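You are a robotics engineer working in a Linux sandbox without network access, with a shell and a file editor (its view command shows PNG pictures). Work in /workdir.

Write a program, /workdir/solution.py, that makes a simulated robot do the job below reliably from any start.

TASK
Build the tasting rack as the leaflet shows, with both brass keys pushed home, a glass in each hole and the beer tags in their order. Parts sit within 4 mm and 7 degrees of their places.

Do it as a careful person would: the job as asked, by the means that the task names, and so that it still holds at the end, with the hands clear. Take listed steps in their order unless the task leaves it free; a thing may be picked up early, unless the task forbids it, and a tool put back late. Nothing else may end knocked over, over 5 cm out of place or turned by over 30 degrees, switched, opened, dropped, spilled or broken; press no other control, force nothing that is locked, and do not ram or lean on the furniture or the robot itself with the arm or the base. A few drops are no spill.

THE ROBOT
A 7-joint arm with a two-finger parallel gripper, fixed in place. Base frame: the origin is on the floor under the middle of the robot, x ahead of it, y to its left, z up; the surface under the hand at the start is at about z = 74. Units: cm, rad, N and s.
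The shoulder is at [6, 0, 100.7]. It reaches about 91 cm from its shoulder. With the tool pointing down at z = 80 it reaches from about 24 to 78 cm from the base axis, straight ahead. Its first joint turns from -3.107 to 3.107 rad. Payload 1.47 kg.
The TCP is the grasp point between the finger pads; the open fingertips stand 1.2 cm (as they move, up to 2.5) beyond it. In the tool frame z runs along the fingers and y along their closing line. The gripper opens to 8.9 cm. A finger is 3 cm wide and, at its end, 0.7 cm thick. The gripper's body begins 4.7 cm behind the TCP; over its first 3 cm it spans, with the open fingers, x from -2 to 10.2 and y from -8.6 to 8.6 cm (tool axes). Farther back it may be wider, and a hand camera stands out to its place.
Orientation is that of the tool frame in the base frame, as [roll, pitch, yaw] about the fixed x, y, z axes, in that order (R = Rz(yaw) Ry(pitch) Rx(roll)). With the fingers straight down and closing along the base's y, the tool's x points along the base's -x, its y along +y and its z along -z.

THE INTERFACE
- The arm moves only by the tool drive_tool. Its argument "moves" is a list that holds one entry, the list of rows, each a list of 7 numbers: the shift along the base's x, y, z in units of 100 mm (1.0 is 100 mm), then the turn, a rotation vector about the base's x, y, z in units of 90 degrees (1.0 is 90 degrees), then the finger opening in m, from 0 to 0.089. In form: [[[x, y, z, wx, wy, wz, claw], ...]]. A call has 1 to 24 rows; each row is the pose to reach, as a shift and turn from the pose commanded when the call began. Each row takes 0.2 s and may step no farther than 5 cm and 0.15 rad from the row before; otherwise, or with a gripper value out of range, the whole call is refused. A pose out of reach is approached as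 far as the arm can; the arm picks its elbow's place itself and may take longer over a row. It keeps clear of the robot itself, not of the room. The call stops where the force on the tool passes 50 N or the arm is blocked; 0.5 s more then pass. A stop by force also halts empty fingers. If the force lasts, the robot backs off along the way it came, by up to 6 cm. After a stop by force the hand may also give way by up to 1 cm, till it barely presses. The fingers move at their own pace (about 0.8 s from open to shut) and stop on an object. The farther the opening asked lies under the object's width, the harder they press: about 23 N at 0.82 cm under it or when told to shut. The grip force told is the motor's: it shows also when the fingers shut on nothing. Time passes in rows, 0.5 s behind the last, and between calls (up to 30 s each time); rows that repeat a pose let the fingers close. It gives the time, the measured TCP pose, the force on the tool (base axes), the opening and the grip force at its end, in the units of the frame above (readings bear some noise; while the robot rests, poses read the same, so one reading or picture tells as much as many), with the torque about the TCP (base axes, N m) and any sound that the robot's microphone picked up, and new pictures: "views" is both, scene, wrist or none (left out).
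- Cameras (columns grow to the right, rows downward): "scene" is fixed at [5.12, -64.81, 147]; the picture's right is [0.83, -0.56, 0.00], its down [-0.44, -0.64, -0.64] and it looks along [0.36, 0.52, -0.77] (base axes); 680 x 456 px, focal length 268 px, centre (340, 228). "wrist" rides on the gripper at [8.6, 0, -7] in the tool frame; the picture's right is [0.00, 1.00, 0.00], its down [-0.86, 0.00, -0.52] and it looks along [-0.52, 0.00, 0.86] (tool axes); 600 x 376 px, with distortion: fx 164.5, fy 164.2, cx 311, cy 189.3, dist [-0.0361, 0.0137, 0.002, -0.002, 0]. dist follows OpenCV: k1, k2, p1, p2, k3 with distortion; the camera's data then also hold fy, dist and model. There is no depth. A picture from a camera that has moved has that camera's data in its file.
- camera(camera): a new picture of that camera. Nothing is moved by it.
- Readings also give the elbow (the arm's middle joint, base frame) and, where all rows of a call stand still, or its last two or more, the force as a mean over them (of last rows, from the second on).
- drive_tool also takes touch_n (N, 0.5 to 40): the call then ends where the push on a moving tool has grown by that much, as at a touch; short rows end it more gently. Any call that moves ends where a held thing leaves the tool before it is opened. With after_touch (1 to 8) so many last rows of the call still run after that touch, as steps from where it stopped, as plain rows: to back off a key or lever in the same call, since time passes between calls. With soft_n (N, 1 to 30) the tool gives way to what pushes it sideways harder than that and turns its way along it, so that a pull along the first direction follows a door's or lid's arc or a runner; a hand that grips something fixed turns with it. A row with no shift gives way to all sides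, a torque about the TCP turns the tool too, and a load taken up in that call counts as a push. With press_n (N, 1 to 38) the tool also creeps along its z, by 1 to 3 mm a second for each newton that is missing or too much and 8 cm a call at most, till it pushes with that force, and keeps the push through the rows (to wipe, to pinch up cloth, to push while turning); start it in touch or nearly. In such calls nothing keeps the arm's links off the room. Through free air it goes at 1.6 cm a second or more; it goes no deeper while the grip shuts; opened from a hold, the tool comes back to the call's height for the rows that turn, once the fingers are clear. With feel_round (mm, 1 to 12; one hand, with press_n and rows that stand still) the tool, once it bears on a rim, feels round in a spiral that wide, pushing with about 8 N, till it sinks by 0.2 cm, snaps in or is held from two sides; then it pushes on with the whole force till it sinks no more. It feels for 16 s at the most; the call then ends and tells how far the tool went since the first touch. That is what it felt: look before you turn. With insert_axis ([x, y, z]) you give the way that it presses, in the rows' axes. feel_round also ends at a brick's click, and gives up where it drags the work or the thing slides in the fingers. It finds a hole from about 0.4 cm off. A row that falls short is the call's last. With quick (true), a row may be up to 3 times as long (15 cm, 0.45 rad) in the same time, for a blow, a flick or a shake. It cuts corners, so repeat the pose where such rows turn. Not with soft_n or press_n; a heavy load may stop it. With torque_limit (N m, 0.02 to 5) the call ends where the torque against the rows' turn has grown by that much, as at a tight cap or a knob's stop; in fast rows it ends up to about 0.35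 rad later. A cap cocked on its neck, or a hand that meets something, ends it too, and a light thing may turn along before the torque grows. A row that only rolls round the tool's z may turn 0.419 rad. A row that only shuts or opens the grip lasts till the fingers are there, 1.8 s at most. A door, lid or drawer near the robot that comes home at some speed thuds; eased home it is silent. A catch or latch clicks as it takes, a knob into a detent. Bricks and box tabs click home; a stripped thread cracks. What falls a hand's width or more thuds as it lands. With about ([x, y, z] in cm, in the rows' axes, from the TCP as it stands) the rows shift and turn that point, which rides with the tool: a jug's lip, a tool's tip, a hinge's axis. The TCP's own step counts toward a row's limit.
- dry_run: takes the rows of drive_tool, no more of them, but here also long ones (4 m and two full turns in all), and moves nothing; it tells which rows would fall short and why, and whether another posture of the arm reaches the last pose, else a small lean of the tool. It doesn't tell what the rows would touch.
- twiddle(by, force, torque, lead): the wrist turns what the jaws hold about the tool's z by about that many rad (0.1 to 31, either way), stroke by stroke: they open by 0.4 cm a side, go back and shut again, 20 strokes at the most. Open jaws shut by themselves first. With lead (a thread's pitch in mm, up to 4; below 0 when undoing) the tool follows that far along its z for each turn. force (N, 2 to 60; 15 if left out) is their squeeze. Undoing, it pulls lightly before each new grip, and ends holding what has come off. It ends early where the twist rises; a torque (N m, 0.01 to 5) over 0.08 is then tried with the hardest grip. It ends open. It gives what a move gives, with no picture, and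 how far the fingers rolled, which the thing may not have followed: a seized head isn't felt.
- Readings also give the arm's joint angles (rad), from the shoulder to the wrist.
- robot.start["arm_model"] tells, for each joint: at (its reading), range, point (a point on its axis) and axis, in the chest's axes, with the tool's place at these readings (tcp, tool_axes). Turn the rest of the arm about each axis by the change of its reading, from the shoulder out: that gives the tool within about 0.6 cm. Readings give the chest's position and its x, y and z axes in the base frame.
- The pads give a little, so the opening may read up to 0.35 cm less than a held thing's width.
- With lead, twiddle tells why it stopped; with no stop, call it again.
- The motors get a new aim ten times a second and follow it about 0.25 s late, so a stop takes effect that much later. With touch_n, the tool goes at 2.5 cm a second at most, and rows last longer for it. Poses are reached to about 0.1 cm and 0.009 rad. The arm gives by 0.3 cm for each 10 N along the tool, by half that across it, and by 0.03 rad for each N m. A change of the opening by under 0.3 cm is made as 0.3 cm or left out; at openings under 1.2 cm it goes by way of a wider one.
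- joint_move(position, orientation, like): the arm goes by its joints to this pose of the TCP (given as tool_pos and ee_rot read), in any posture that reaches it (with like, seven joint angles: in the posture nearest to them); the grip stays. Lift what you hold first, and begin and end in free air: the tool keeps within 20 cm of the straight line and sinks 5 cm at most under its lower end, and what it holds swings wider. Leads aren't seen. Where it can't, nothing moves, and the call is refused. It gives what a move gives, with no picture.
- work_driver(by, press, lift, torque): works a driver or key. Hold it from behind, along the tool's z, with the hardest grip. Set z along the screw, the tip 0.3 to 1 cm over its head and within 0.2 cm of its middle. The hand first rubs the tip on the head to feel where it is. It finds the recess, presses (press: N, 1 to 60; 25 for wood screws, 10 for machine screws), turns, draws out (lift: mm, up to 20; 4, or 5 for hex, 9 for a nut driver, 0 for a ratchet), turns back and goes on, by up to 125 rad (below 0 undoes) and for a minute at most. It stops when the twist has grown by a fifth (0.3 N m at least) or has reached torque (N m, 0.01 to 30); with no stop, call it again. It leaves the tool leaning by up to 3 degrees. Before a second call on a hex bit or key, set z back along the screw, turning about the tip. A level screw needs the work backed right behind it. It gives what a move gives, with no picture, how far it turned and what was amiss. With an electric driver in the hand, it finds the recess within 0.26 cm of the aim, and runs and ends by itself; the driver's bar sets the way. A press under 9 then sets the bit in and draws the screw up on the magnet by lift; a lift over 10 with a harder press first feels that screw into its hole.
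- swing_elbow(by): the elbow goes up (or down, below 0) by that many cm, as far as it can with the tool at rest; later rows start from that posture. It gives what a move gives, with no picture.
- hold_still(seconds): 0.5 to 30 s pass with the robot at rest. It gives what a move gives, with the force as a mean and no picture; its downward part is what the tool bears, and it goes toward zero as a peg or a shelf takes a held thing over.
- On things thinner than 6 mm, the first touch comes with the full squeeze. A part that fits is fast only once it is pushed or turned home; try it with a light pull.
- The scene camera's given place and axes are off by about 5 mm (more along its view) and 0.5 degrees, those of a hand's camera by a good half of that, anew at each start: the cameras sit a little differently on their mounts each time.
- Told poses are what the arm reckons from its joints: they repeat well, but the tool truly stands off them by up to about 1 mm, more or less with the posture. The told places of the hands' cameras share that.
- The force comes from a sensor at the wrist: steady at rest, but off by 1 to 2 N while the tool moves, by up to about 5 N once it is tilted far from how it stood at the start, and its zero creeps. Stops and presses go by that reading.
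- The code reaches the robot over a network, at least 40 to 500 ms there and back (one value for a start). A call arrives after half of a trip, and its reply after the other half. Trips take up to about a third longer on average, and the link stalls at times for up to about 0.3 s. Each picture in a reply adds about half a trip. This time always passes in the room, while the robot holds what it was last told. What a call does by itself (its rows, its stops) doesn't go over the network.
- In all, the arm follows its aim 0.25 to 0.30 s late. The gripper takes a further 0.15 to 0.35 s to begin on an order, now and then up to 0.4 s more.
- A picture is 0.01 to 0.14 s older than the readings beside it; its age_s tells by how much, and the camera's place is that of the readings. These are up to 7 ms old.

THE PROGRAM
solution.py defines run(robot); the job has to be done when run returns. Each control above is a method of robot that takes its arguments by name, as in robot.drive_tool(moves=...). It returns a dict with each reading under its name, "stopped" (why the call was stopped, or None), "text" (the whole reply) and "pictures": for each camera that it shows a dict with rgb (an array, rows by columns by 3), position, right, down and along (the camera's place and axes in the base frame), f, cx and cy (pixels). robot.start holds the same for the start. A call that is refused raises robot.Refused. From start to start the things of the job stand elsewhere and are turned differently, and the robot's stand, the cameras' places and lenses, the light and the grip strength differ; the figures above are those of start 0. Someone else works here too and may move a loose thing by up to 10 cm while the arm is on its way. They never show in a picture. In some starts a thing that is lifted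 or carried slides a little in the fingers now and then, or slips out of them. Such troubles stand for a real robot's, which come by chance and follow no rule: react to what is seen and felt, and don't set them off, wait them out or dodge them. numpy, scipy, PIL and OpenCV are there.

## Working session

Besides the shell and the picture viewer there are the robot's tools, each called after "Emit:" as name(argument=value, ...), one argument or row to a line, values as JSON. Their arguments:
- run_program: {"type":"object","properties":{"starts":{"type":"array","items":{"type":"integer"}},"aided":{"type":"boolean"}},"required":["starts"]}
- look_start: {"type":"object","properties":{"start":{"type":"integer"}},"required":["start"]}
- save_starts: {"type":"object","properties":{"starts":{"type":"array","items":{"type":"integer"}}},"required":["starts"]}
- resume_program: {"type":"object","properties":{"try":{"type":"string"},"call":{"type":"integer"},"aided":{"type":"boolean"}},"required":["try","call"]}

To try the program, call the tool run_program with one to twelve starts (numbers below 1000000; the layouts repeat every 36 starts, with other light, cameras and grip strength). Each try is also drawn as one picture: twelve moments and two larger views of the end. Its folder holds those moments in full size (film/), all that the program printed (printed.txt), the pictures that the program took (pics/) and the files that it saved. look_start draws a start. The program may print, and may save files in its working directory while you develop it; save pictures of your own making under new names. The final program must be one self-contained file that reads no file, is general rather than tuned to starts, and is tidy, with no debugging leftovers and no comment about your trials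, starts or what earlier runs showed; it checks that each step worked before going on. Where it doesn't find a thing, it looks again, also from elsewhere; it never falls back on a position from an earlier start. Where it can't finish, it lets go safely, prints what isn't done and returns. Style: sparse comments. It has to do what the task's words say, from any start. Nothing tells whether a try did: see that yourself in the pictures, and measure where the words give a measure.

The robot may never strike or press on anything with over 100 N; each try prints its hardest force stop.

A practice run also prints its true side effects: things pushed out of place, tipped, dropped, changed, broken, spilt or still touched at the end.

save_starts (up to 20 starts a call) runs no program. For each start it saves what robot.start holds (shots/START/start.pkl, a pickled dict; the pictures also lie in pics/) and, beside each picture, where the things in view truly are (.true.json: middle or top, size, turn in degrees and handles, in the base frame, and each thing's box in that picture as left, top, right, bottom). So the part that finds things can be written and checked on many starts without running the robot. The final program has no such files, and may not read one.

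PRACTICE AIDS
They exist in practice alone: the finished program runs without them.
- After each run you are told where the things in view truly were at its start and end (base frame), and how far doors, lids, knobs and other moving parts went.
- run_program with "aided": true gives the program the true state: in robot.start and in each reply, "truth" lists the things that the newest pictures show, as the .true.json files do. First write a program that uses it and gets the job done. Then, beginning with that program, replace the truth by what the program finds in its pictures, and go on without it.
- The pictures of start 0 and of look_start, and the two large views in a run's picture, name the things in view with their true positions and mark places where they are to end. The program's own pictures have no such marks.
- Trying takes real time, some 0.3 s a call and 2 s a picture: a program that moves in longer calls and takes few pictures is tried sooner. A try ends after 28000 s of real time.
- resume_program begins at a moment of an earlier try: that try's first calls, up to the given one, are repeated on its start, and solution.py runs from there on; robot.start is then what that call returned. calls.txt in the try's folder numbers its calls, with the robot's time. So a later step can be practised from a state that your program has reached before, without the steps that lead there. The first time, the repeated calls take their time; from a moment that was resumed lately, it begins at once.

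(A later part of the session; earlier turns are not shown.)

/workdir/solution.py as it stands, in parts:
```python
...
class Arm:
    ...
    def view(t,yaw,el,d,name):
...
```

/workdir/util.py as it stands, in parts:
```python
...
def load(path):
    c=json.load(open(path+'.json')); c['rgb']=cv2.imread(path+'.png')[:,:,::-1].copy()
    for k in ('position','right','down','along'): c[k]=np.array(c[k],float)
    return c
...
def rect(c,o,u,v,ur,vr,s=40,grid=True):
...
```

View /workdir/v/a.png

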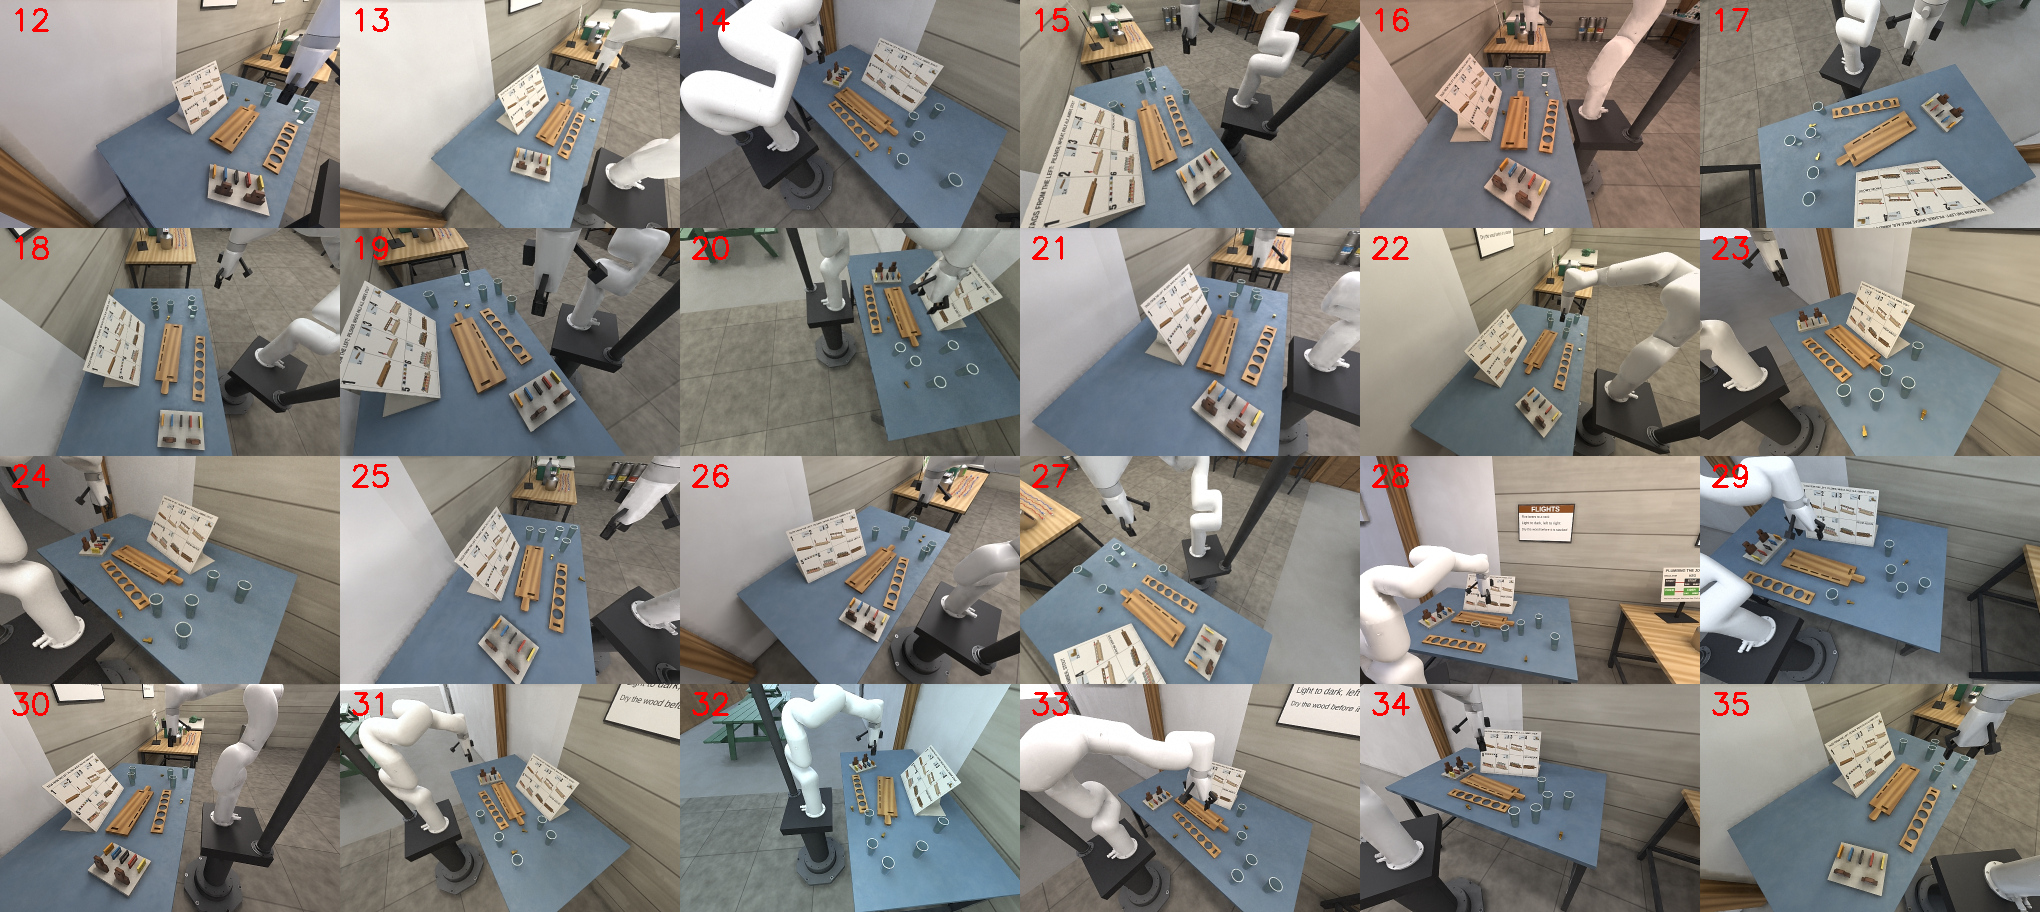

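```bash
cd /workdir; python3 -c "
from util import *
from scipy.spatial.transform import Rotation as R
out=[]
for s,pl in ((9,'xz'),(6,'xz'),(10,'xz'),(4,'yz')):
    d=pickle.load(open(f'shots/{s}/start.pkl','rb')); c=d['pictures']['scene']
    M=R.from_euler('xyz',d['ee_rot']).as_matrix()
    if pl=='xz': out.append(rect(c,d['tool_pos'],M[:,0],-M[:,2],(-9,15),(-3,24),20))
    else: out.append(rect(c,d['tool_pos'],M[:,1],-M[:,2],(-12,12),(-3,24),20))
    print(M.T@(c['position']-d['tool_pos']))
cv2.imwrite('v/a.png',np.hstack(out))
"
```

```text
[ 12.8501008   34.72340854 -42.31993276]
[  3.79610162  27.58450159 -31.0736574 ]
[  3.91172822  51.01537973 -47.49870328]
[ 40.45923715  58.70268203 -45.4003629 ]
```

View /workdir/v/a.png

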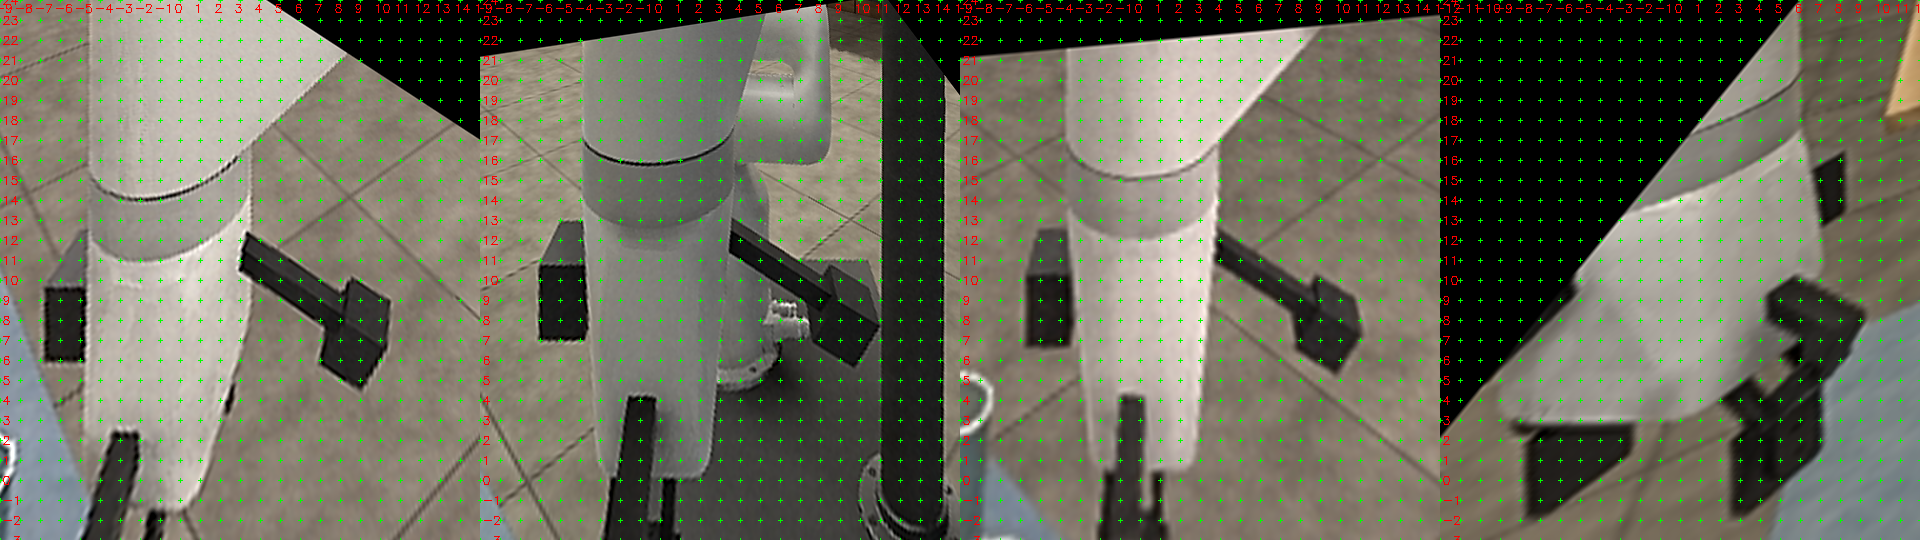

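```bash
mkdir -p /workdir/src; cd /workdir; cat > src/a_base.py <<'E'
"""Builds the tasting rack: legs, deck, brass keys, beer tags, glasses. Units: cm, rad, N."""
import itertools

import cv2
import numpy as np
from scipy.spatial.transform import Rotation

X, Y, Z = np.eye(3)


def turn(vec):
    return cv2.Rodrigues(np.asarray(vec, float))[0]


def turn_of(R):
    return Rotation.from_matrix(R[:3, :3]).as_rotvec()


def frame(pos=(0, 0, 0), R=None):
    T = np.eye(4)
    T[:3, 3] = pos
    if R is not None:
        T[:3, :3] = R
    return T


def flat(x, y, z, yaw):
    return frame((x, y, z), turn(Z * yaw))


def nudge(v):
    return frame(v[:3], turn(v[3:6]))


def inv(T):
    return frame(-T[:3, :3].T @ T[:3, 3], T[:3, :3].T)


def apply(T, P):
    return np.asarray(P, float) @ T[:3, :3].T + T[:3, 3]


def shifted(T, d):
    return frame(T[:3, 3] + d, T[:3, :3])


def yaw_of(T):
    return np.arctan2(T[1, 0], T[0, 0])


def wrap(a, period=2 * np.pi):
    return (a + period / 2) % period - period / 2


def norm(v):
    return np.linalg.norm(v, axis=-1)


def unit(v):
    return v / (norm(v)[..., None] + 1e-12)
E
cat > src/c_fit.py <<'E'


class Shape:
    """A part as sampled edges, each with its two faces, and as boxes that hide what is behind."""

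    def __init__(self, step):
        self.step, self.rows, self.boxes = step, [], []

    def edge(self, a, b, n1, n2, w1, w2, rim=0.12):
        a, b = np.array(a, float), np.array(b, float)
        length = norm(b - a)
        rim = min(rim, length / 3)
        count = max(2, int(length / self.step))
        for s in np.linspace(rim, length - rim, count):
            self.rows.append([*(a + (b - a) * s / length), *unit(b - a), *n1, *n2, w1, w2])
        return self

    def box(self, lo, hi, skip=(), solid=True):
        """skip names the faces whose edges are left out, such as 'z-'."""
        ends = np.array([lo, hi], float)
        size = ends[1] - ends[0]
        for k, i, j in ((0, 1, 2), (1, 0, 2), (2, 0, 1)):
            for si, sj in itertools.product((0, 1), repeat=2):
                if "xyz"[i] + "-+"[si] in skip or "xyz"[j] + "-+"[sj] in skip:
                    continue
                a, b = ends.copy()
                a[i] = b[i] = ends[si, i]
                a[j] = b[j] = ends[sj, j]
                self.edge(a, b, np.eye(3)[i] * (2 * si - 1), np.eye(3)[j] * (2 * sj - 1), size[j], size[i])
        if solid:
            self.boxes.append(ends)
        return self

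    def slot(self, x, y, z, dx, dy):
        for s in (-1, 1):
            self.edge((x - dx / 2, y + s * dy / 2, z), (x + dx / 2, y + s * dy / 2, z), Z, Z, 9, 9)
            self.edge((x + s * dx / 2, y - dy / 2, z), (x + s * dx / 2, y + dy / 2, z), Z, Z, 9, 9)
        return self

    def ring(self, x, y, z, r):
        for a in np.linspace(0, 2 * np.pi, int(2 * np.pi * r / self.step), endpoint=False):
            c, s = np.cos(a), np.sin(a)
            self.rows.append([x + r * c, y + r * s, z, -s, c, 0, *Z, *Z, 9, 9])
        return self

    def done(self):
        self.P, self.T, self.N1, self.N2, self.W = np.split(np.array(self.rows), [3, 6, 9, 12], axis=1)
        return self


def hidden(P, solids):
    """Which points lie behind one of the (pose, box) solids; all in the camera's frame."""
    out = np.zeros(len(P), bool)
    for T, (lo, hi) in solids:
        back = inv(T)
        eye = back[:3, 3]
        d = apply(back, P) - eye
        d[np.abs(d) < 1e-9] = 1e-9
        a, b = (lo - eye) / d, (hi - eye) / d
        enter, leave = np.minimum(a, b).max(1), np.maximum(a, b).min(1)
        out |= (enter < np.minimum(leave, 1)) & (leave > 0)
    return out


def solids_of(shape, T, grow=0.0):
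    return [(T, box + np.array([[-grow], [grow]])) for box in shape.boxes]


class View:
    """One picture. told is the camera's pose as the robot gives it."""

    def __init__(self, pic, width=None):
        self.rgb = np.asarray(pic["rgb"], np.float32)
        self.told = frame(pic["position"], Rotation.from_matrix(
            np.array([pic["right"], pic["down"], pic["along"]]).T).as_matrix())
        self.f = np.array([pic["f"], pic.get("fy", pic["f"])])
        self.c = np.array([pic["cx"], pic["cy"]]) + PIXEL_SHIFT
        self.dist = np.array(pic.get("dist", np.zeros(5)), float)
        self.free = np.ones(self.rgb.shape[:2], np.uint8)
        self.on_hand = width is not None
        if self.on_hand:
            self.mask_hand(width)

    def pixels(self, P):
        z = np.maximum(P[:, 2], 0.05)
        x, y = np.clip(P[:, 0] / z, -3, 3), np.clip(P[:, 1] / z, -3, 3)
        k1, k2, p1, p2, k3 = self.dist
        r2 = x * x + y * y
        g = 1 + r2 * (k1 + r2 * (k2 + r2 * k3))
        return self.c + self.f * np.stack([x * g + 2 * p1 * x * y + p2 * (r2 + 2 * x * x),
                                           y * g + p1 * (r2 + 2 * y * y) + 2 * p2 * x * y], -1)

    def rays(self, uv):
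        K = np.array([[self.f[0], 0, self.c[0]], [0, self.f[1], self.c[1]], [0, 0, 1]])
        xy = cv2.undistortPointsIter(np.asarray(uv, float).reshape(-1, 1, 2), K, self.dist, None, None, (3, 30, 1e-8))
        return unit(np.c_[xy.reshape(-1, 2), np.ones(len(xy))])

    def mask_hand(self, width):
        for corners in hand_outline(width):
            uv = self.pixels(apply(inv(MOUNT), corners))
            cv2.fillConvexPoly(self.free, cv2.convexHull(np.round(uv).astype(np.int32)), 0)

    def shows(self, uv, margin=3):
        h, w = self.free.shape
        u, v = np.round(uv).astype(int).T
        inside = (u >= margin) & (u < w - margin) & (v >= margin) & (v < h - margin)
        return inside & (self.free[np.clip(v, 0, h - 1), np.clip(u, 0, w - 1)] > 0)

    def sample(self, uv, image=None):
        uv = uv.astype(np.float32)
        return cv2.remap(self.rgb if image is None else image, uv[..., 0], uv[..., 1],
                         cv2.INTER_CUBIC, borderMode=cv2.BORDER_REPLICATE)


def visible_edges(view, shape, T, solids, masked=True):
    """The edge samples that should show clearly: their indices, pixels and image normals."""
    P, R = apply(T, shape.P), T[:3, :3]
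    sight = unit(P)
    facing = np.stack([-(sight * (n @ R.T)).sum(1) for n in (shape.N1, shape.N2)], 1)
    breadth = facing * shape.W * view.f[0] / norm(P)[:, None]
    sliver = (breadth > 0.4) & (breadth < 2.5)
    uv = view.pixels(P)
    along = view.pixels(P + 0.01 * shape.T @ R.T) - uv
    ok = (breadth.max(1) > 2.5) & ~sliver.any(1) & (sight[:, 2] > 0.42)
    ok &= norm(along) > 0.002 * view.f[0] / norm(P)
    ok &= view.shows(uv) if masked else (uv > 3).all(1) & (uv < np.array(view.free.shape[::-1]) - 4).all(1)
    idx = np.flatnonzero(ok)
    idx = idx[~hidden(P[idx], solids_of(shape, T, -0.03) + solids)]
    along = unit(along[idx])
    return idx, uv[idx], np.c_[-along[:, 1], along[:, 0]]


def seek_edges(view, uv, normal, reach):
    """How far along each normal the likeliest edge lies, and its contrast."""
    s = np.arange(-reach - 1.5, reach + 1.51, 0.25)
    side = np.c_[normal[:, 1], -normal[:, 0]]
    line = uv[:, None] + s[None, :, None] * normal[:, None]
    profile = sum(view.sample(line + k * side[:, None]) for k in (-1, 0, 1)) / 3
    level = profile.mean(2)
    slope = norm(profile[:, 6:] - profile[:, :-6]) / np.sqrt(40 + level.mean(1, keepdims=True))
    s = s[3:-3]
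    peak = (slope[:, 1:-1] >= slope[:, :-2]) & (slope[:, 1:-1] > slope[:, 2:])
    score = peak * np.sqrt(slope[:, 1:-1]) * np.exp(-0.5 * (s[1:-1] / (0.8 * reach + 0.5)) ** 2)
    k, rows = score.argmax(1) + 1, np.arange(len(uv))
    a, b, c = (slope[rows, k + d] for d in (-1, 0, 1))
    offset = s[k] + 0.125 * (a - c) / np.minimum(a - 2 * b + c, -1e-6)
    return offset, b * (score.max(1) > 0)


class Sight:
    """A shape in a view; place maps the unknowns to its pose in the camera's frame."""

    def __init__(self, view, shape, place, solids=(), masked=True):
        self.view, self.shape, self.place, self.solids, self.masked = view, shape, place, list(solids), masked


class Fit:
    """Least squares of model edges against picture edges, with a prior of the given spread about zero."""

    def __init__(self, sights, spread, reaches=(5, 3, 2, 1.5, 1.5), x=None):
        self.sights, self.spread = sights, np.array(spread, float)
        self.x = np.zeros(len(spread)) if x is None else np.array(x, float)
        for reach in reaches:
            self.step(reach)

    def step(self, reach):
        J, r, w, self.detail = [np.zeros((0, len(self.x)))], [[]], [[]], []
        for s in self.sights:
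            T = s.place(self.x)
            idx, uv, normal = visible_edges(s.view, s.shape, T, s.solids, s.masked)
            if not len(idx):
                continue
            offset, contrast = seek_edges(s.view, uv, normal, reach)
            jac = np.zeros((len(idx), len(self.x)))
            for k, d in enumerate(np.eye(len(self.x)) * 1e-4):
                moved = s.place(self.x + d)
                if not np.array_equal(moved, T):
                    jac[:, k] = ((s.view.pixels(apply(moved, s.shape.P[idx])) - uv) * normal).sum(1) / 1e-4
            J.append(jac)
            r.append(offset)
            w.append(np.clip((contrast - 0.5) / 2.0, 0, 1))
            self.detail.append((s, idx, uv, normal, offset, w[-1]))
        J, r, w = np.vstack(J), np.concatenate(r), np.concatenate(w)
        prior, dx = 1 / self.spread ** 2, np.zeros(len(self.x))
        for scale in np.geomspace(reach, max(0.35, reach / 5), 6):
            weight = w / (1 + ((r - J @ dx) / scale) ** 2) ** 2
            self.information = (J.T * weight) @ J + np.diag(prior)
            dx = np.linalg.solve(self.information, (J.T * weight) @ r - prior * self.x)
        self.x = self.x + dx
        self.matches = int(((np.abs(r - J @ dx) < 0.7) & (w > 0.1)).sum())
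        self.share = self.matches / max(len(r), 1)
        self.error = np.sqrt(np.diag(np.linalg.inv(self.information)))
E
cat > src/b_parts.py <<'E'

PIXEL_SHIFT = 0.0
MOUNT = frame((8.62, 0, -6.97), np.array([[0, -0.8554, -0.5179], [1, 0, 0], [0, -0.5179, 0.8554]]))


def tip_depth(width):
    """How far the fingertips stand beyond the TCP; they swing on 5.5 cm links."""
    return np.sqrt(5.5 ** 2 - (width / 2 - 0.9) ** 2) - 3.0


def hand_outline(width):
    """Convex pieces of the hand, in the tool frame, that cover it in the wrist picture."""
    tip, half = tip_depth(width), width / 2
    pieces = [[(x, y, z) for x in (-3.6, 3.6) for y in (-6.2, 6.2) for z in (-4.4, -7.5)]]
    for s in (-1, 1):
        knuckle = [(x, s * (half + y), tip - 4.4) for x in (-1.9, 1.9) for y in (-0.3, 2.6)]
        pieces.append(knuckle + [(x, s * (half + y), tip + z) for x, z in ((-1.9, -1), (1.9, -1), (-1.3, .35), (1.3, .35))
                                 for y in (-0.3, 1.1)])
        pieces.append(knuckle + [(x, s * y, -7.2) for x in (-1.9, 1.9) for y in (3, half + 5)])
    return [np.array(p, float) for p in pieces]
E
cat > dev.py <<'E'
import json,pickle,glob,os,sys
for _f in ('a_base','b_parts','c_fit'):
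    exec(open(f'/workdir/src/{_f}.py').read())
def loadpic(path):
    c=json.load(open(path+'.json')); c['rgb']=cv2.imread(path+'.png')[:,:,::-1].copy(); return c
def draw(fit,zoom=3,crop=True,only=None):
    ims={}
    for s,idx,uv,n,off,w in fit.detail:
        if id(s.view) not in ims:
            im=s.view.rgb[:,:,::-1].astype(np.uint8).copy()
            cs,_=cv2.findContours(1-s.view.free,cv2.RETR_LIST,cv2.CHAIN_APPROX_NONE); cv2.drawContours(im,cs,-1,(255,0,255),1)
            ims[id(s.view)]=[cv2.resize(im,None,fx=zoom,fy=zoom,interpolation=cv2.INTER_CUBIC),[]]
        im,pts=ims[id(s.view)]
        for p,o,ww in zip(uv,off,w):
            q=(p+.5)*zoom-.5; pts.append(q)
            cv2.circle(im,tuple(np.round(q*16).astype(int)),12,(0,255,0) if abs(o)<.7 and ww>.1 else (0,0,255),-1,cv2.LINE_AA,4)
    out=[]
    for im,pts in ims.values():
        if crop:
            lo=np.maximum(np.min(pts,0)-15*zoom,0).astype(int); hi=(np.max(pts,0)+15*zoom).astype(int); im=im[lo[1]:hi[1],lo[0]:hi[0]]
        out.append(im)
    return out
def sheet(ims,path='v/a.png',W=1900):
    rows=[];cur=[];w=0
    for im in ims:
        im=im[:,:W]
        if w+im.shape[1]>W: rows.append(cur);cur=[];w=0
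        cur.append(im);w+=im.shape[1]
    rows.append(cur)
    R=[]
    for r in rows:
        h=max(i.shape[0] for i in r); x=np.hstack([np.pad(i,((0,h-i.shape[0]),(0,0),(0,0))) for i in r]); R.append(x)
    W=max(x.shape[1] for x in R)
    cv2.imwrite('/workdir/'+path,np.vstack([np.pad(x,((0,0),(0,W-x.shape[1]),(0,0))) for x in R]))
E
cat > t1.py <<'E'
exec(open('dev.py').read())
from scipy.optimize import least_squares
np.set_printoptions(precision=3,suppress=True,linewidth=160)
def paddle(d):
    L,W,H,lx,ly,sx,sy,tp,ty,tx,tw=d
    s=Shape(0.2); s.step=0.6
    s.box((-L/2,-W/2,-H),(L/2,W/2,0),skip=('z-',)); s.step=.25
    for k in (-1,1): s.slot(k*lx,ly,0,sx,sy)
    for k in range(-2,3): s.slot(k*tp,ty,0,tx,tw)
    return s
def deck(d):
    L,W,lx,sx,sy,tp,r=d
    s=Shape(.6); s.box((-L/2,-W/2,-1.2),(L/2,W/2,0),skip=('z-',)); s.step=.25
    for k in (-1,1): s.slot(k*lx,0,0,sx,sy)
    s.step=.5
    for k in range(-2,3): s.ring(k*tp,0,0,r)
    return s
dp=np.array([39.2,12,2.1,17.4,2.1,1.3,3.7,6.2,-4.3,4.7,.8]); dd=np.array([39.6,6,17.4,1.3,3.1,6.2,2.44])
fs=sorted(glob.glob('runs/005_start0/pics/*wrist.png'))
V=[View(loadpic(f[:-4]),8.89) for f in fs]
V=[V[i] for i in (0,1,2,3,4,5,6,8,9,10,11)]
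Tp=flat(46.3,2.3,76.1,np.radians(-88))@frame((-3.3,0,0)); Td=flat(30.3,11.6,75.2,np.radians(-91))
P,D=paddle(dp).done(),deck(dd).done()
def mk(v,T,o): return lambda x: inv(v.told@nudge(x[:6]))@T@flat(*x[o:o+4])
S=[Sight(v,P,mk(v,Tp,6)) for v in V]+[Sight(v,D,mk(v,Td,10)) for v in V]
f=Fit(S,[.3]*3+[.006]*3+[1,1,.3,.1]*2)
print(f.x,f.share,f.matches); print(f.error)
for s,idx,uv,n,off,w in f.detail: print(len(idx),np.round(np.median(np.abs(off[w>.1])),2),end=' | ')
print()
# dimension fit, free pose per view
for name,mkshape,d0,shape in (('paddle',paddle,dp,P),('deck',deck,dd,D)):
    dP=[]
    for k in range(len(d0)):
        e=np.zeros(len(d0)); e[k]=1e-5*np.sign(d0[k]); a=mkshape(d0+e).done().P; dP.append((a-shape.P)/e[k] if len(a)==len(shape.P) else 0*shape.P)
    dP=np.array(dP)
    A=[];b=[]
    for s,idx,uv,n,off,w in f.detail:
        if s.shape is not shape or len(idx)<150: continue
        g=Fit([Sight(s.view,shape,lambda x,s=s:s.place(f.x)@nudge(x))],[1]*3+[.05]*3,(2,1.5,1.5))
        s2,idx,uv,n,off,w=g.detail[0]; T=s2.place(g.x)
        print(name,len(idx),g.x,round(g.share,2),np.round(np.median(np.abs(off[w>.1])),2))
        J=np.array([((s.view.pixels(apply(T,shape.P[idx]+1e-4*q[idx]))-uv)*n).sum(1)/1e-4 for q in dP]).T
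        ww=np.sqrt(w)*(np.abs(off)<1.0); A.append(J*ww[:,None]); b.append(off*ww)
    print(d0+np.linalg.lstsq(np.vstack(A),np.concatenate(b),rcond=1e-6)[0])
ims=draw(f,2,False); sheet([ims[4],ims[0]][:1],W=2400)
E
python3 t1.py
```

```text
[ 0.129 -0.133 -0.113 -0.002 -0.002 -0.008 -0.08  -0.126 -0.022  0.002  0.01  -0.053 -0.046  0.007] 0.9287851585876721 4656
[0.017 0.012 0.011 0.    0.    0.    0.017 0.013 0.011 0.    0.016 0.012 0.01  0.   ]
397 0.22 | 432 0.29 | 330 0.39 | 270 0.3 | 422 0.22 | 264 0.24 | 67 0.22 | 18 0.43 | 6 1.72 | 11 0.51 | 291 0.23 | 323 0.14 | 350 0.17 | 251 0.17 | 103 0.13 | 309 0.15 | 37 0.52 | 82 0.19 | 263 0.15 | 354 0.19 | 254 0.11 | 179 0.1 | 
paddle 397 [ 0.047 -0.015  0.04   0.011 -0.002 -0.   ] 0.99 0.19
paddle 432 [-0.001 -0.018 -0.01   0.005  0.001 -0.   ] 0.98 0.25
paddle 329 [ 0.018 -0.041  0.051  0.028 -0.002 -0.   ] 0.83 0.21
paddle 268 [-0.031 -0.019  0.085  0.025  0.002  0.001] 0.84 0.19
paddle 423 [-0.001  0.011 -0.006  0.002 -0.     0.   ] 0.76 0.2
paddle 264 [ 0.028  0.01   0.021  0.003  0.001 -0.001] 0.9 0.21
paddle 292 [-0.038 -0.007  0.071  0.018  0.001  0.   ] 0.99 0.18
[39.196 11.96   2.283 17.399  2.092  1.264  3.658  6.203 -4.308  4.677  0.776]
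deck 323 [ 0.025 -0.01  -0.017 -0.     0.001 -0.001] 1.0 0.08
deck 351 [ 0.005 -0.045 -0.011  0.002  0.001  0.   ] 0.99 0.1
deck 252 [-0.002 -0.028 -0.029  0.     0.    -0.   ] 1.0 0.12
deck 309 [ 0.002  0.007 -0.004 -0.     0.    -0.   ] 1.0 0.11
deck 263 [ 0.008 -0.009 -0.019  0.001  0.001  0.   ] 1.0 0.11
deck 353 [ 0.011  0.014  0.009  0.003 -0.    -0.   ] 1.0 0.1
deck 254 [-0.001 -0.004  0.012  0.001  0.     0.   ] 1.0 0.1
deck 179 [ 0.069 -0.058 -0.103 -0.002 -0.002  0.001] 0.99 0.07
[39.568  5.997 17.403  1.334  3.097  6.2    2.441]
```

```bash
cd /workdir; cat >> t1.py <<'E'
f.detail=[d for d in f.detail if d[0].shape is P]
ims=draw(f,4,True); sheet([ims[2],ims[5],ims[4]],W=2000)
E
sed -i 's/^dp=np.array.*/dp=np.array([39.2,12,2.1,17.4,2.1,1.3,3.7,6.2,-4.3,4.7,.8]); dd=np.array([39.6,6,17.4,1.34,3.1,6.2,2.44])/' t1.py; python3 t1.py >/dev/null
```

```text
(no output)
```

View /workdir/v/a.png

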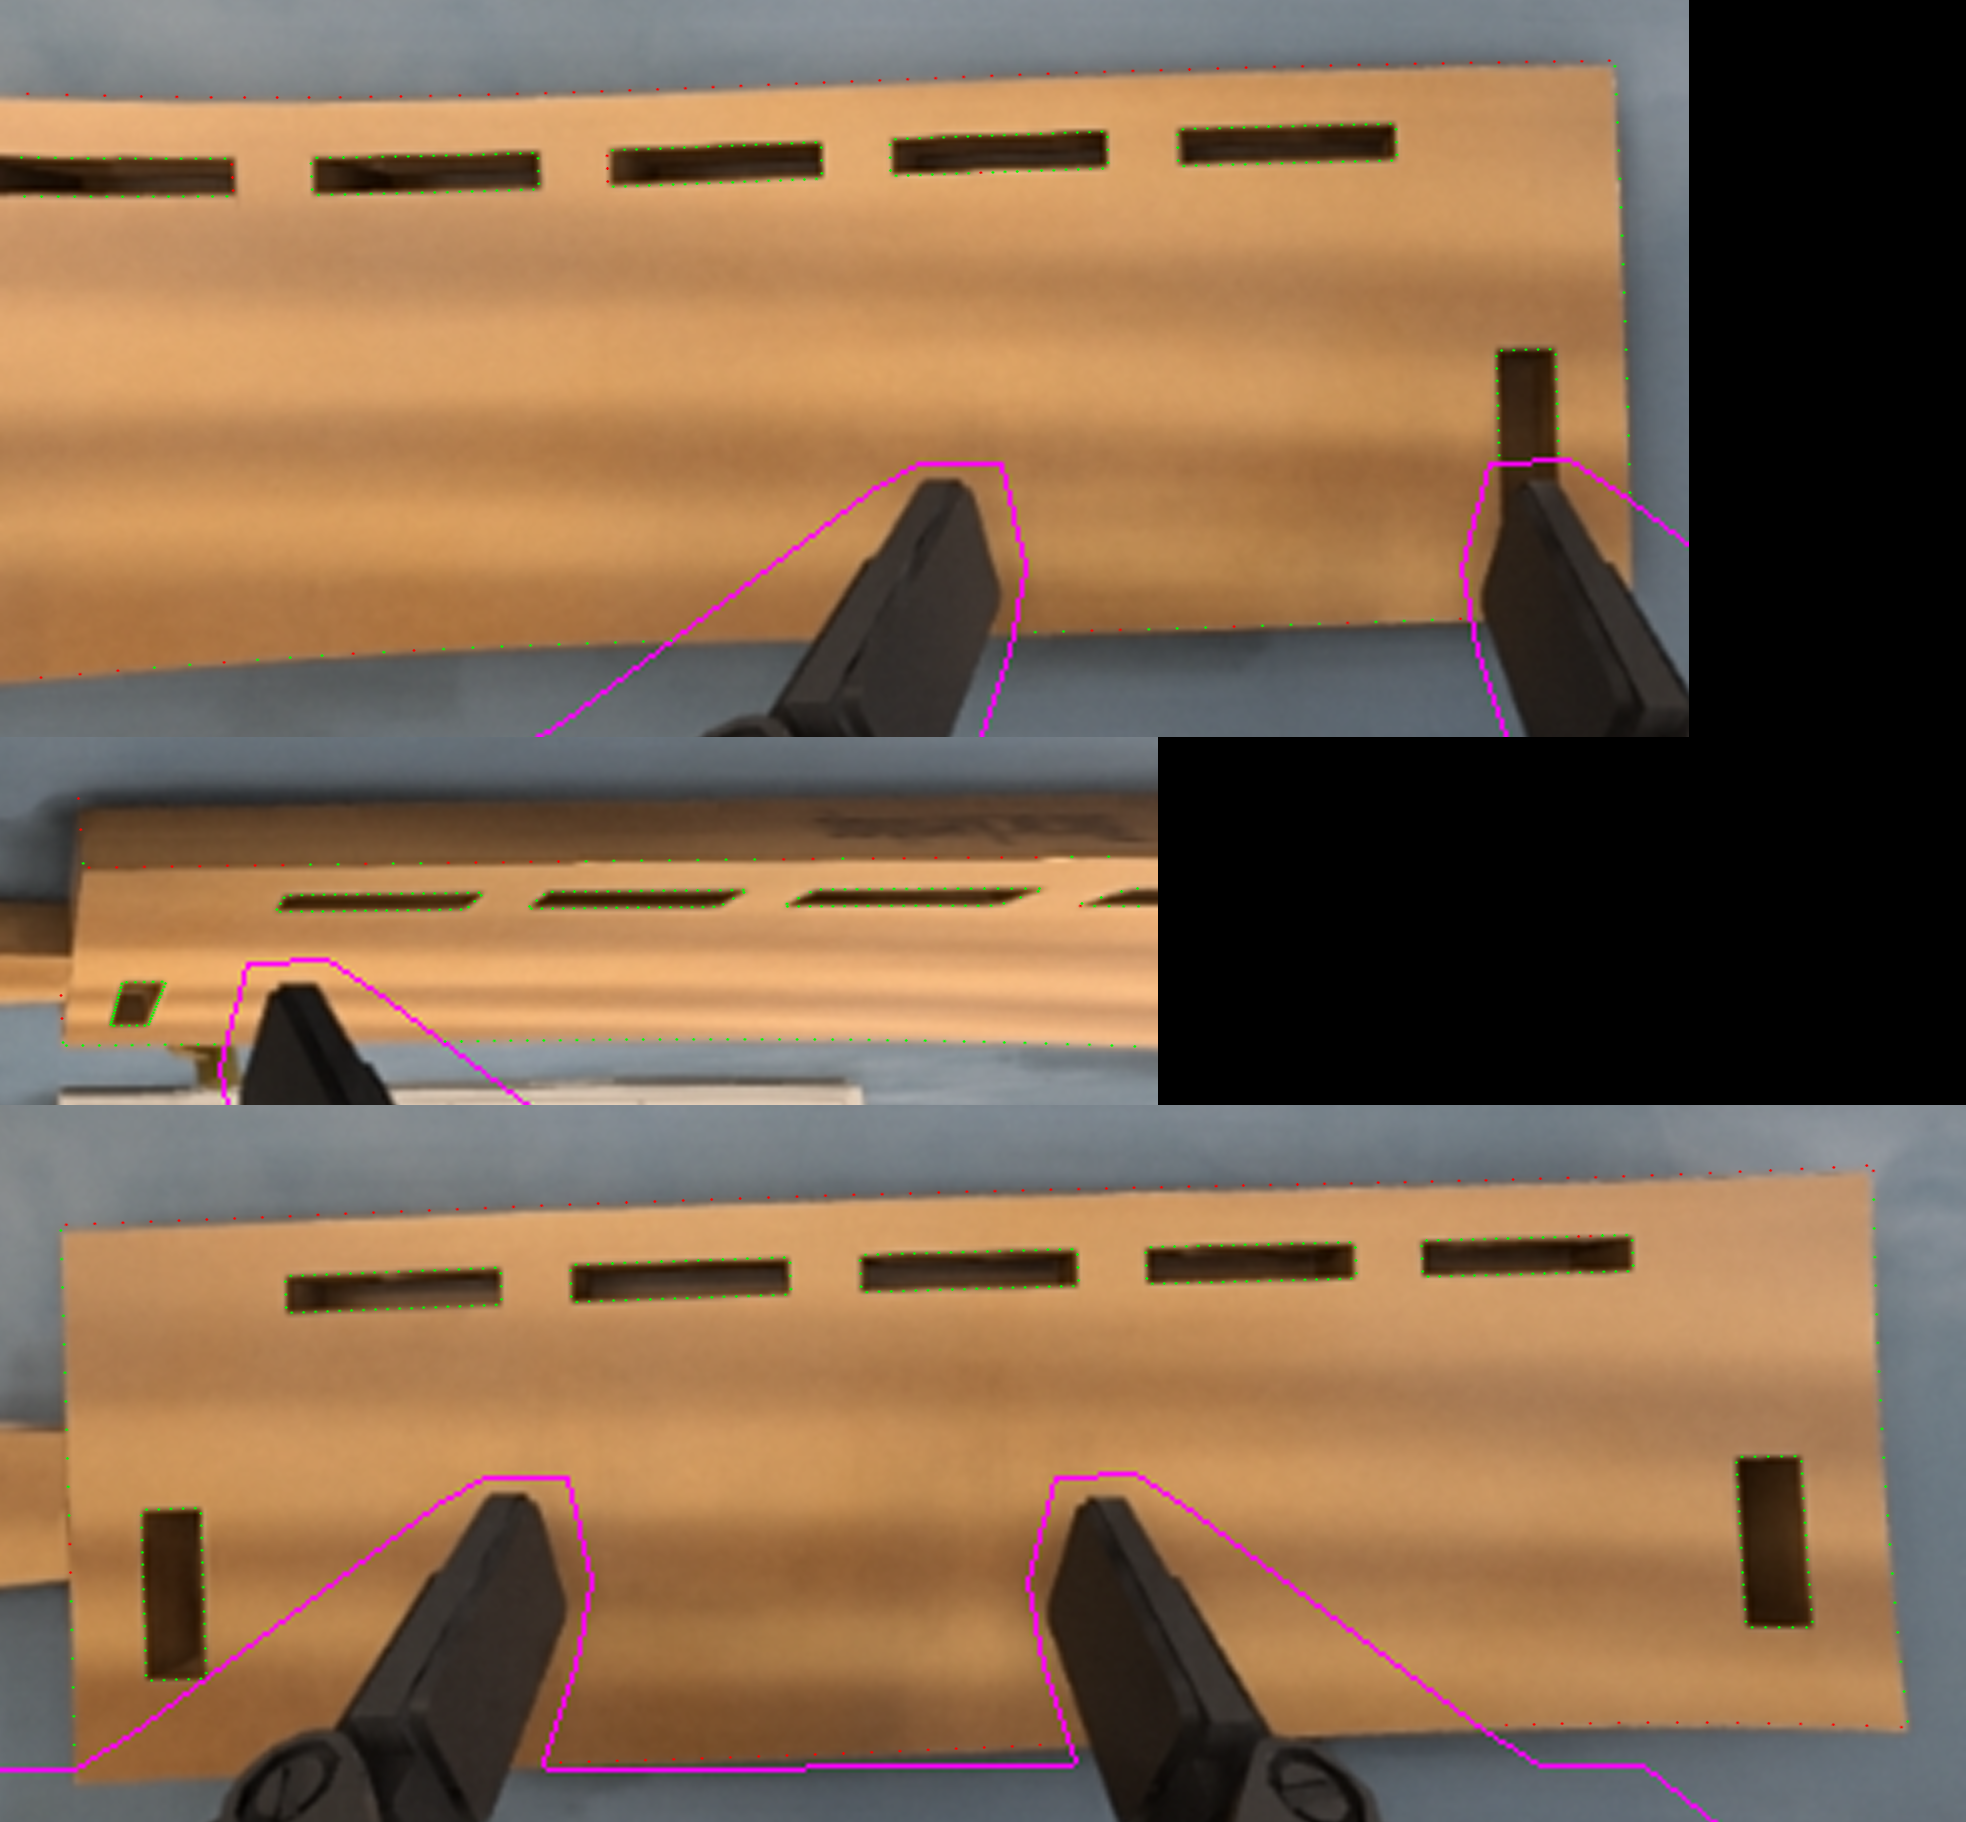

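```bash
cd /workdir; cat > src/d_kin.py <<'E'


class Kinematics:
    """The arm's joints, for telling what is in reach with the elbow up."""

    def __init__(self, start):
        model = start["arm_model"]
        chest = frame(start["chest position"], np.array(start["chest axes"]).T)
        self.at, self.range = np.array(model["at"]), np.array(model["range"])
        self.points = apply(chest, model["point"])
        self.axes = unit(np.array(model["axis"]) @ chest[:3, :3].T)
        self.tool = chest @ frame(model["tcp"], Rotation.from_matrix(np.array(model["tool_axes"]).T).as_matrix())
        self.shoulder = self.points[1]

    def forward(self, q):
        T, points, axes = np.eye(4), np.zeros((7, 3)), np.zeros((7, 3))
        for k in range(7):
            points[k], axes[k] = apply(T, self.points[k]), T[:3, :3] @ self.axes[k]
            R = turn(self.axes[k] * (q[k] - self.at[k]))
            T = T @ frame(self.points[k] - R @ self.points[k], R)
        return T @ self.tool, points, axes

    def bearing(self, p):
        return np.arctan2(p[1] - self.shoulder[1], p[0] - self.shoulder[0])

    def distance(self, p):
        return norm(np.asarray(p)[:2] - self.shoulder[:2])

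    def solve(self, goal):
        """Joint angles that reach the pose with room to spare, or None."""
        heading = self.bearing(goal[:3, 3] - 20 * goal[:3, 2])
        q = np.array([heading, 0.2, 0, 1.3, 0, 1.1, wrap(heading - yaw_of(goal))])
        use = [0, 1, 3, 4, 5, 6]
        for _ in range(30):
            T, points, axes = self.forward(q)
            miss = np.r_[(goal - T)[:3, 3] / 30, turn_of(goal @ inv(T))]
            if norm(miss) < 1e-3:
                q[6] = wrap(q[6])
                roomy = (q > self.range[:, 0] + 0.08).all() and (q < self.range[:, 1] - 0.08).all()
                return q if roomy and 0.15 < q[5] and 0.3 < q[3] < 2.45 else None
            J = np.r_[np.cross(axes, T[:3, 3] - points).T / 30, axes.T][:, use]
            dq = J.T @ np.linalg.solve(J @ J.T + 2e-3 * np.eye(6), miss)
            q[use] += dq / max(1, np.abs(dq).max() / 0.4)
        return None
E
cat > devlog.py <<'E'


class Logged:
    def __init__(self, robot):
        import time
        self.r, self.start, self.Refused, self.log, self.n = robot, robot.start, robot.Refused, [], 0
        self.f = open("log.pkl", "wb")
        self.put("start", {}, robot.start, 0)

    def put(self, name, kw, out, dt):
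        import pickle
        pickle.dump((self.n, name, kw, out, dt), self.f)
        self.f.flush()

    def __getattr__(self, name):
        import time
        def call(**kw):
            t = time.time()
            out = getattr(self.r, name)(**kw)
            self.n += 1
            self.put(name, kw, out, time.time() - t)
            return out
        return call
E
cat >> dev.py <<'E'
np.set_printoptions(precision=3,suppress=True,linewidth=170)
def readlog(d):
    out=[]
    with open(glob.glob(f'/workdir/runs/{d}*/log.pkl')[0],'rb') as f:
        while True:
            try: out.append(pickle.load(f))
            except Exception: return out
def tool_of(o): return frame(o['tool_pos'],Rotation.from_euler('xyz',o['ee_rot']).as_matrix())
E
sed -i "s/('a_base','b_parts','c_fit')/('a_base','b_parts','c_fit','d_kin')/" dev.py
cat > t2.py <<'E'
exec(open('dev.py').read())
import time
d=pickle.load(open('shots/8/start.pkl','rb')); K=Kinematics(d)
DOWN=np.diag([1.,-1,-1])
for r in (22,30,40,60,68,70,71,72,73):
    t=time.time(); print(r,K.solve(frame((6+r,0,80),DOWN)),time.time()-t)
for tilt in (10,20,30,40,50):
    for z in (76.5,82):
        print(tilt,z,max(r for r in np.arange(60,92,.5) if K.solve(frame((6+r,0,z),turn(-Y*np.radians(tilt))@DOWN)) is not None),end=' | ')
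print(K.solve(frame((40,30,80),turn(Z*1.0)@DOWN)))
print(d['pictures']['scene']['along'],d['pictures']['scene']['down'],d['pictures']['scene']['right'])
E
python3 t2.py
```

```text
22 None 0.012223482131958008
30 None 0.009457588195800781
40 None 0.008403301239013672
60 [0.    0.628 0.    1.659 0.    0.855 0.   ] 0.006578922271728516
68 [0.    0.926 0.    1.138 0.    1.077 0.   ] 0.010077953338623047
70 [0.    1.036 0.    0.942 0.    1.164 0.   ] 0.008061408996582031
71 [0.    1.107 0.    0.812 0.    1.222 0.   ] 0.008652925491333008
72 [0.    1.214 0.    0.616 0.    1.311 0.   ] 0.010134458541870117
73 None 0.047147512435913086
10 76.5 76.5 | 10 82 76.5 | 20 76.5 80.0 | 20 82 80.0 | 30 76.5 83.0 | 30 82 83.5 | 40 76.5 85.5 | 40 82 86.0 | 50 76.5 87.0 | 50 82 88.0 | [ 0.723  0.222  0.     2.301  0.     0.618 -0.277]
[ 0.126 -0.731 -0.671] [-0.114  0.661 -0.741] [-0.986 -0.17   0.   ]
```

```bash
cd /workdir; sed -i 's/0.15 < q\[5\] and 0.3 < q\[3\] < 2.45/q[5] > 0.1 and q[3] > 0.6/; s/q = np.array(\[heading, 0.2, 0, 1.3, 0, 1.1,/q = np.array([heading, 0.5, 0, 1.8, 0, 0.8,/' src/d_kin.py; python3 t2.py | head -4
cat src/a_base.py src/b_parts.py src/c_fit.py src/d_kin.py devlog.py > solution.py; cat >> solution.py <<'E'
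np.set_printoptions(precision=3,suppress=True,linewidth=170)
DOWN=np.diag([1.,-1,-1])
def tool_of(o): return frame(o['tool_pos'],Rotation.from_euler('xyz',o['ee_rot']).as_matrix())
def run(robot):
    robot=Logged(robot); K=Kinematics(robot.start); S={'o':robot.start,'w':8.9}
    def now(): return tool_of(S['o'])
    def rep(tag,G):
        o=S['o']; T=now(); print(tag,'t',o['time_s'],o['stopped'],'err',(G-T)[:3,3],turn_of(G@inv(T)),'q',o['joint angles'],'F',o['wrist_force'],o['gripper_width'],o['grip_force'])
    def jm(G):
        q=K.solve(G); kw={} if q is None else {'like':[float(a) for a in q]}
        S['o']=robot.joint_move(position=G[:3,3].tolist(),orientation=Rotation.from_matrix(G[:3,:3]).as_euler('xyz').tolist(),**kw); rep('jm',G); print('   want',q)
    def go(G,w=None,step=4,hold=0,**kw):
        if w is not None: S['w']=w
        T=now(); d=(G-T)[:3,3]; r=turn_of(G@inv(T)); n=int(max(1,np.ceil(norm(d)/step),np.ceil(norm(r)/.14)))
        rows=[[*(d*k/n/10),*(r*k/n/(np.pi/2)),S['w']/100] for k in list(range(1,n+1))+[n]*hold]
        S['o']=robot.drive_tool(moves=[np.array(rows).tolist()],**kw); rep('go',G)
    def pic(c='wrist'):
        o=robot.camera(camera=c)
        if c=='wrist':
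            m=inv(now())@View(o['pictures']['wrist']).told; print('   mount',m[:3,3],turn_of(inv(MOUNT)@m), list(o.keys())[:4])
    sc=View(robot.start['pictures']['scene']).told
    def show(extra):
        G=sc@frame((0,5,24),np.array([[1,0,0],[0,0,1],[0,-1,0]]))
        G=G@frame((0,0,0),turn(Z*extra)); return G
    yaw=np.radians(-75)
    jm(frame((45,10,100),DOWN)); pic()
    for pos,z,w,gy in (((49.1,32.4),82.5,3.2,yaw+np.pi/2),((55.8,27.0),79.0,2.4,yaw)):
        G=frame((*pos,z),turn(Z*gy)@DOWN)
        jm(shifted(G,Z*12)); pic()
        go(shifted(G,Z*5),w); go(shifted(G,Z*5)); pic()
        go(shifted(G,Z*5+X*.05)); pic()
        go(G,step=1.5); pic()
        go(G,0,hold=5); pic()
        go(shifted(G,Z*3),step=.5); pic()
        go(shifted(G,Z*14)); pic()
        for e in (np.pi,np.pi/2):
            jm(show(e)); pic('scene'); pic()
        jm(shifted(G,Z*12)); go(shifted(G,Z*2)); go(shifted(G,Z*2)); pic()
        go(shifted(G,-Z*.3),step=.3,touch_n=6); pic()
        go(now(),w,hold=3); go(shifted(G,Z*12))
    for w in (0,2.5,6.5,8.9):
        jm(show(np.pi/2)); go(now(),w,hold=5); pic('scene'); pic()
    jm(show(np.pi)); pic('scene')
    print(S['o']['text'])
E
```

```text
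22 None 0.007712125778198242
30 [ 0.    -0.228  0.     2.844  0.     0.526 -0.   ] 0.004828929901123047
40 [ 0.     0.079  0.     2.499  0.     0.564 -0.   ] 0.004300832748413086
60 [0.    0.628 0.    1.658 0.    0.855 0.   ] 0.0028183460235595703
```

Emit:
run_program(
  starts=[8],
)

```text
start 8: the program ran to its end; ended at 87 s after 78 calls; force stops 0; side effects: none; picture: runs/006_start8/film.png
truly, at the start (base frame, cm): flight paddle middle [53.6, -7.2, 75.1], turned -91.0 degrees; rack leg middle [49.1, 32.4, 78.9], turned -75.0 degrees; brass key middle [53.3, -55.9, 74.9], turned 82.0 degrees; rack leg middle [58.8, 35.1, 78.9], turned -75.0 degrees; brass key middle [66.5, -17.8, 74.9], turned 0.0 degrees; glass deck middle [36.0, 9.7, 74.6], turned -84.0 degrees; flight glass middle [40.2, -36.7, 78.8], turned 108.0 degrees; pilsner tag middle [59.9, 28.1, 76.6], turned -75.0 degrees; flight glass middle [33.2, -46.9, 78.8], turned 155.0 degrees; wheat tag middle [47.7, 24.8, 76.6], turned -75.0 degrees; flight glass middle [30.4, -25.7, 78.8], turned -146.0 degrees; pale ale tag middle [63.9, 29.2, 76.6], turned -75.0 degrees; flight glass middle [40.1, -27.7, 78.8], turned 27.0 degrees; amber tag middle [51.8, 25.9, 76.6], turned -75.0 degrees; flight glass middle [58.7, -36.4, 78.8], turned 35.0 degrees; stout tag middle [55.8, 27.0, 76.6], turned -75.0 degrees
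truly, at the end (base frame, cm): flight paddle middle [53.6, -7.2, 75.1], turned -91.0 degrees; rack leg middle [49.2, 32.4, 78.9], turned -75.0 degrees; rack leg middle [58.8, 35.1, 78.9], turned -75.0 degrees; brass key middle [66.5, -17.8, 74.9], turned 0.0 degrees; glass deck middle [36.0, 9.7, 74.6], turned -84.0 degrees; pilsner tag middle [59.9, 28.1, 76.6], turned -75.0 degrees; wheat tag middle [47.7, 24.8, 76.6], turned -75.0 degrees; flight glass middle [30.4, -25.7, 78.8], turned -146.0 degrees; pale ale tag middle [63.9, 29.2, 76.6], turned -75.0 degrees; amber tag middle [51.8, 25.9, 76.6], turned -75.0 degrees; stout tag middle [55.8, 27.0, 76.6], turned -75.0 degrees; slotted block middle [55.0, 29.9, 74.8], turned -75.0 degrees
 ] [0. 0. 0.] q [0.508, 0.548, -0.014, 1.826, 0.014, 0.77, 1.796] F [0.1, -0.1, 0.3] 2.4 0.2
go t 65.3 None err [0.03 0.04 0.04] [0.004 0.005 0.002] q [0.518, 0.368, -0.023, 1.73, 0.002, 1.042, 1.806] F [-0.1, -0.1, -0.4] 2.4 0.0
jm t 69.8 None err [0.008 0.002 0.027] [ 0.004 -0.002  0.002] q [0.435, -0.133, 0.065, 1.96, 0.77, 1.164, -1.503] F [-0.1, 0.3, -0.3] 2.4 0.1
   want [ 0.503 -0.134  0.     1.963  0.765  1.158 -1.503]
go t 72.3 None err [-0.01  0.    0.01] [-0.    -0.     0.002] q [0.435, -0.133, 0.065, 1.96, 0.77, 1.164, -1.501] F [0.1, 0.1, -0.3] 0.0 17.5
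   mount [ 8.649  0.021 -6.923] [-0.001  0.001  0.   ] ['stopped', 'text', 'taken', 'pictures']
jm t 73.5 None err [-0.002  0.002  0.037] [ 0.004 -0.002  0.004] q [0.435, -0.133, 0.065, 1.96, 0.77, 1.164, -1.501] F [0.1, 0.1, -0.2] 0.0 17.5
   want [ 0.503 -0.134  0.     1.963  0.765  1.158 -1.503]
go t 76.0 None err [0. 0. 0.] [0. 0. 0.] q [0.435, -0.133, 0.065, 1.96, 0.77, 1.164, -1.501] F [0.2, 0.2, -0.3] 2.49 0.1
   mount [ 8.649  0.021 -6.923] [-0.001  0.001  0.   ] ['stopped', 'text', 'taken', 'pictures']
jm t 77.2 None err [-0.002  0.002  0.037] [ 0.004 -0.002  0.004] q [0.435, -0.133, 0.065, 1.96, 0.77, 1.164, -1.501] F [-0.1, 0.0, -0.3] 2.49 0.1
   want [ 0.503 -0.134  0.     1.963  0.765  1.158 -1.503]
go t 79.7 None err [0. 0. 0.] [0. 0. 0.] q [0.435, -0.133, 0.065, 1.96, 0.77, 1.164, -1.501] F [0.0, 0.1, -0.3] 6.49 0.0
   mount [ 8.649  0.021 -6.923] [-0.001  0.001  0.   ] ['stopped', 'text', 'taken', 'pictures']
jm t 81.0 None err [-0.002  0.002  0.037] [ 0.004 -0.002  0.004] q [0.435, -0.133, 0.065, 1.96, 0.77, 1.164, -1.501] F [0.1, 0.2, -0.3] 6.49 0.0
   want [ 0.503 -0.134  0.     1.963  0.765  1.158 -1.503]
go t 83.4 None err [0. 0. 0.] [0. 0. 0.] q [0.435, -0.133, 0.065, 1.96, 0.77, 1.164, -1.501] F [0.1, 0.2, -0.2] 8.89 0.0
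   mount [ 8.649  0.021 -6.923] [-0.001  0.001  0.   ] ['stopped', 'text', 'taken', 'pictures']
jm t 86.4 None err [ 0.018  0.022 -0.013] [ 0.001 -0.002 -0.003] q [0.494, -0.131, 0.005, 1.96, 0.766, 1.164, 0.066] F [0.2, 0.3, -0.1] 8.89 0.0
   want [ 0.502 -0.134  0.     1.963  0.765  1.158  0.068]
time_s: 86.4
tool_pos: [42.47, 35.49, 111.23]
ee_rot: [-2.407, 0.002, 0.173]
wrist_force: [0.2, 0.3, -0.1]
torque: [-0.03, 0.01, 0.03]
gripper_width: 8.89
grip_force: 0.0
joint angles: [0.494, -0.131, 0.005, 1.96, 0.766, 1.164, 0.066]
elbow: [7.21, 0.69, 130.39]
chest position: [0.0, -0.0, 100.69]
chest axes: [[1.0, 0.0, 0.0], [0.0, 1.0, 0.0], [0.0, 0.0, 1.0]]
```

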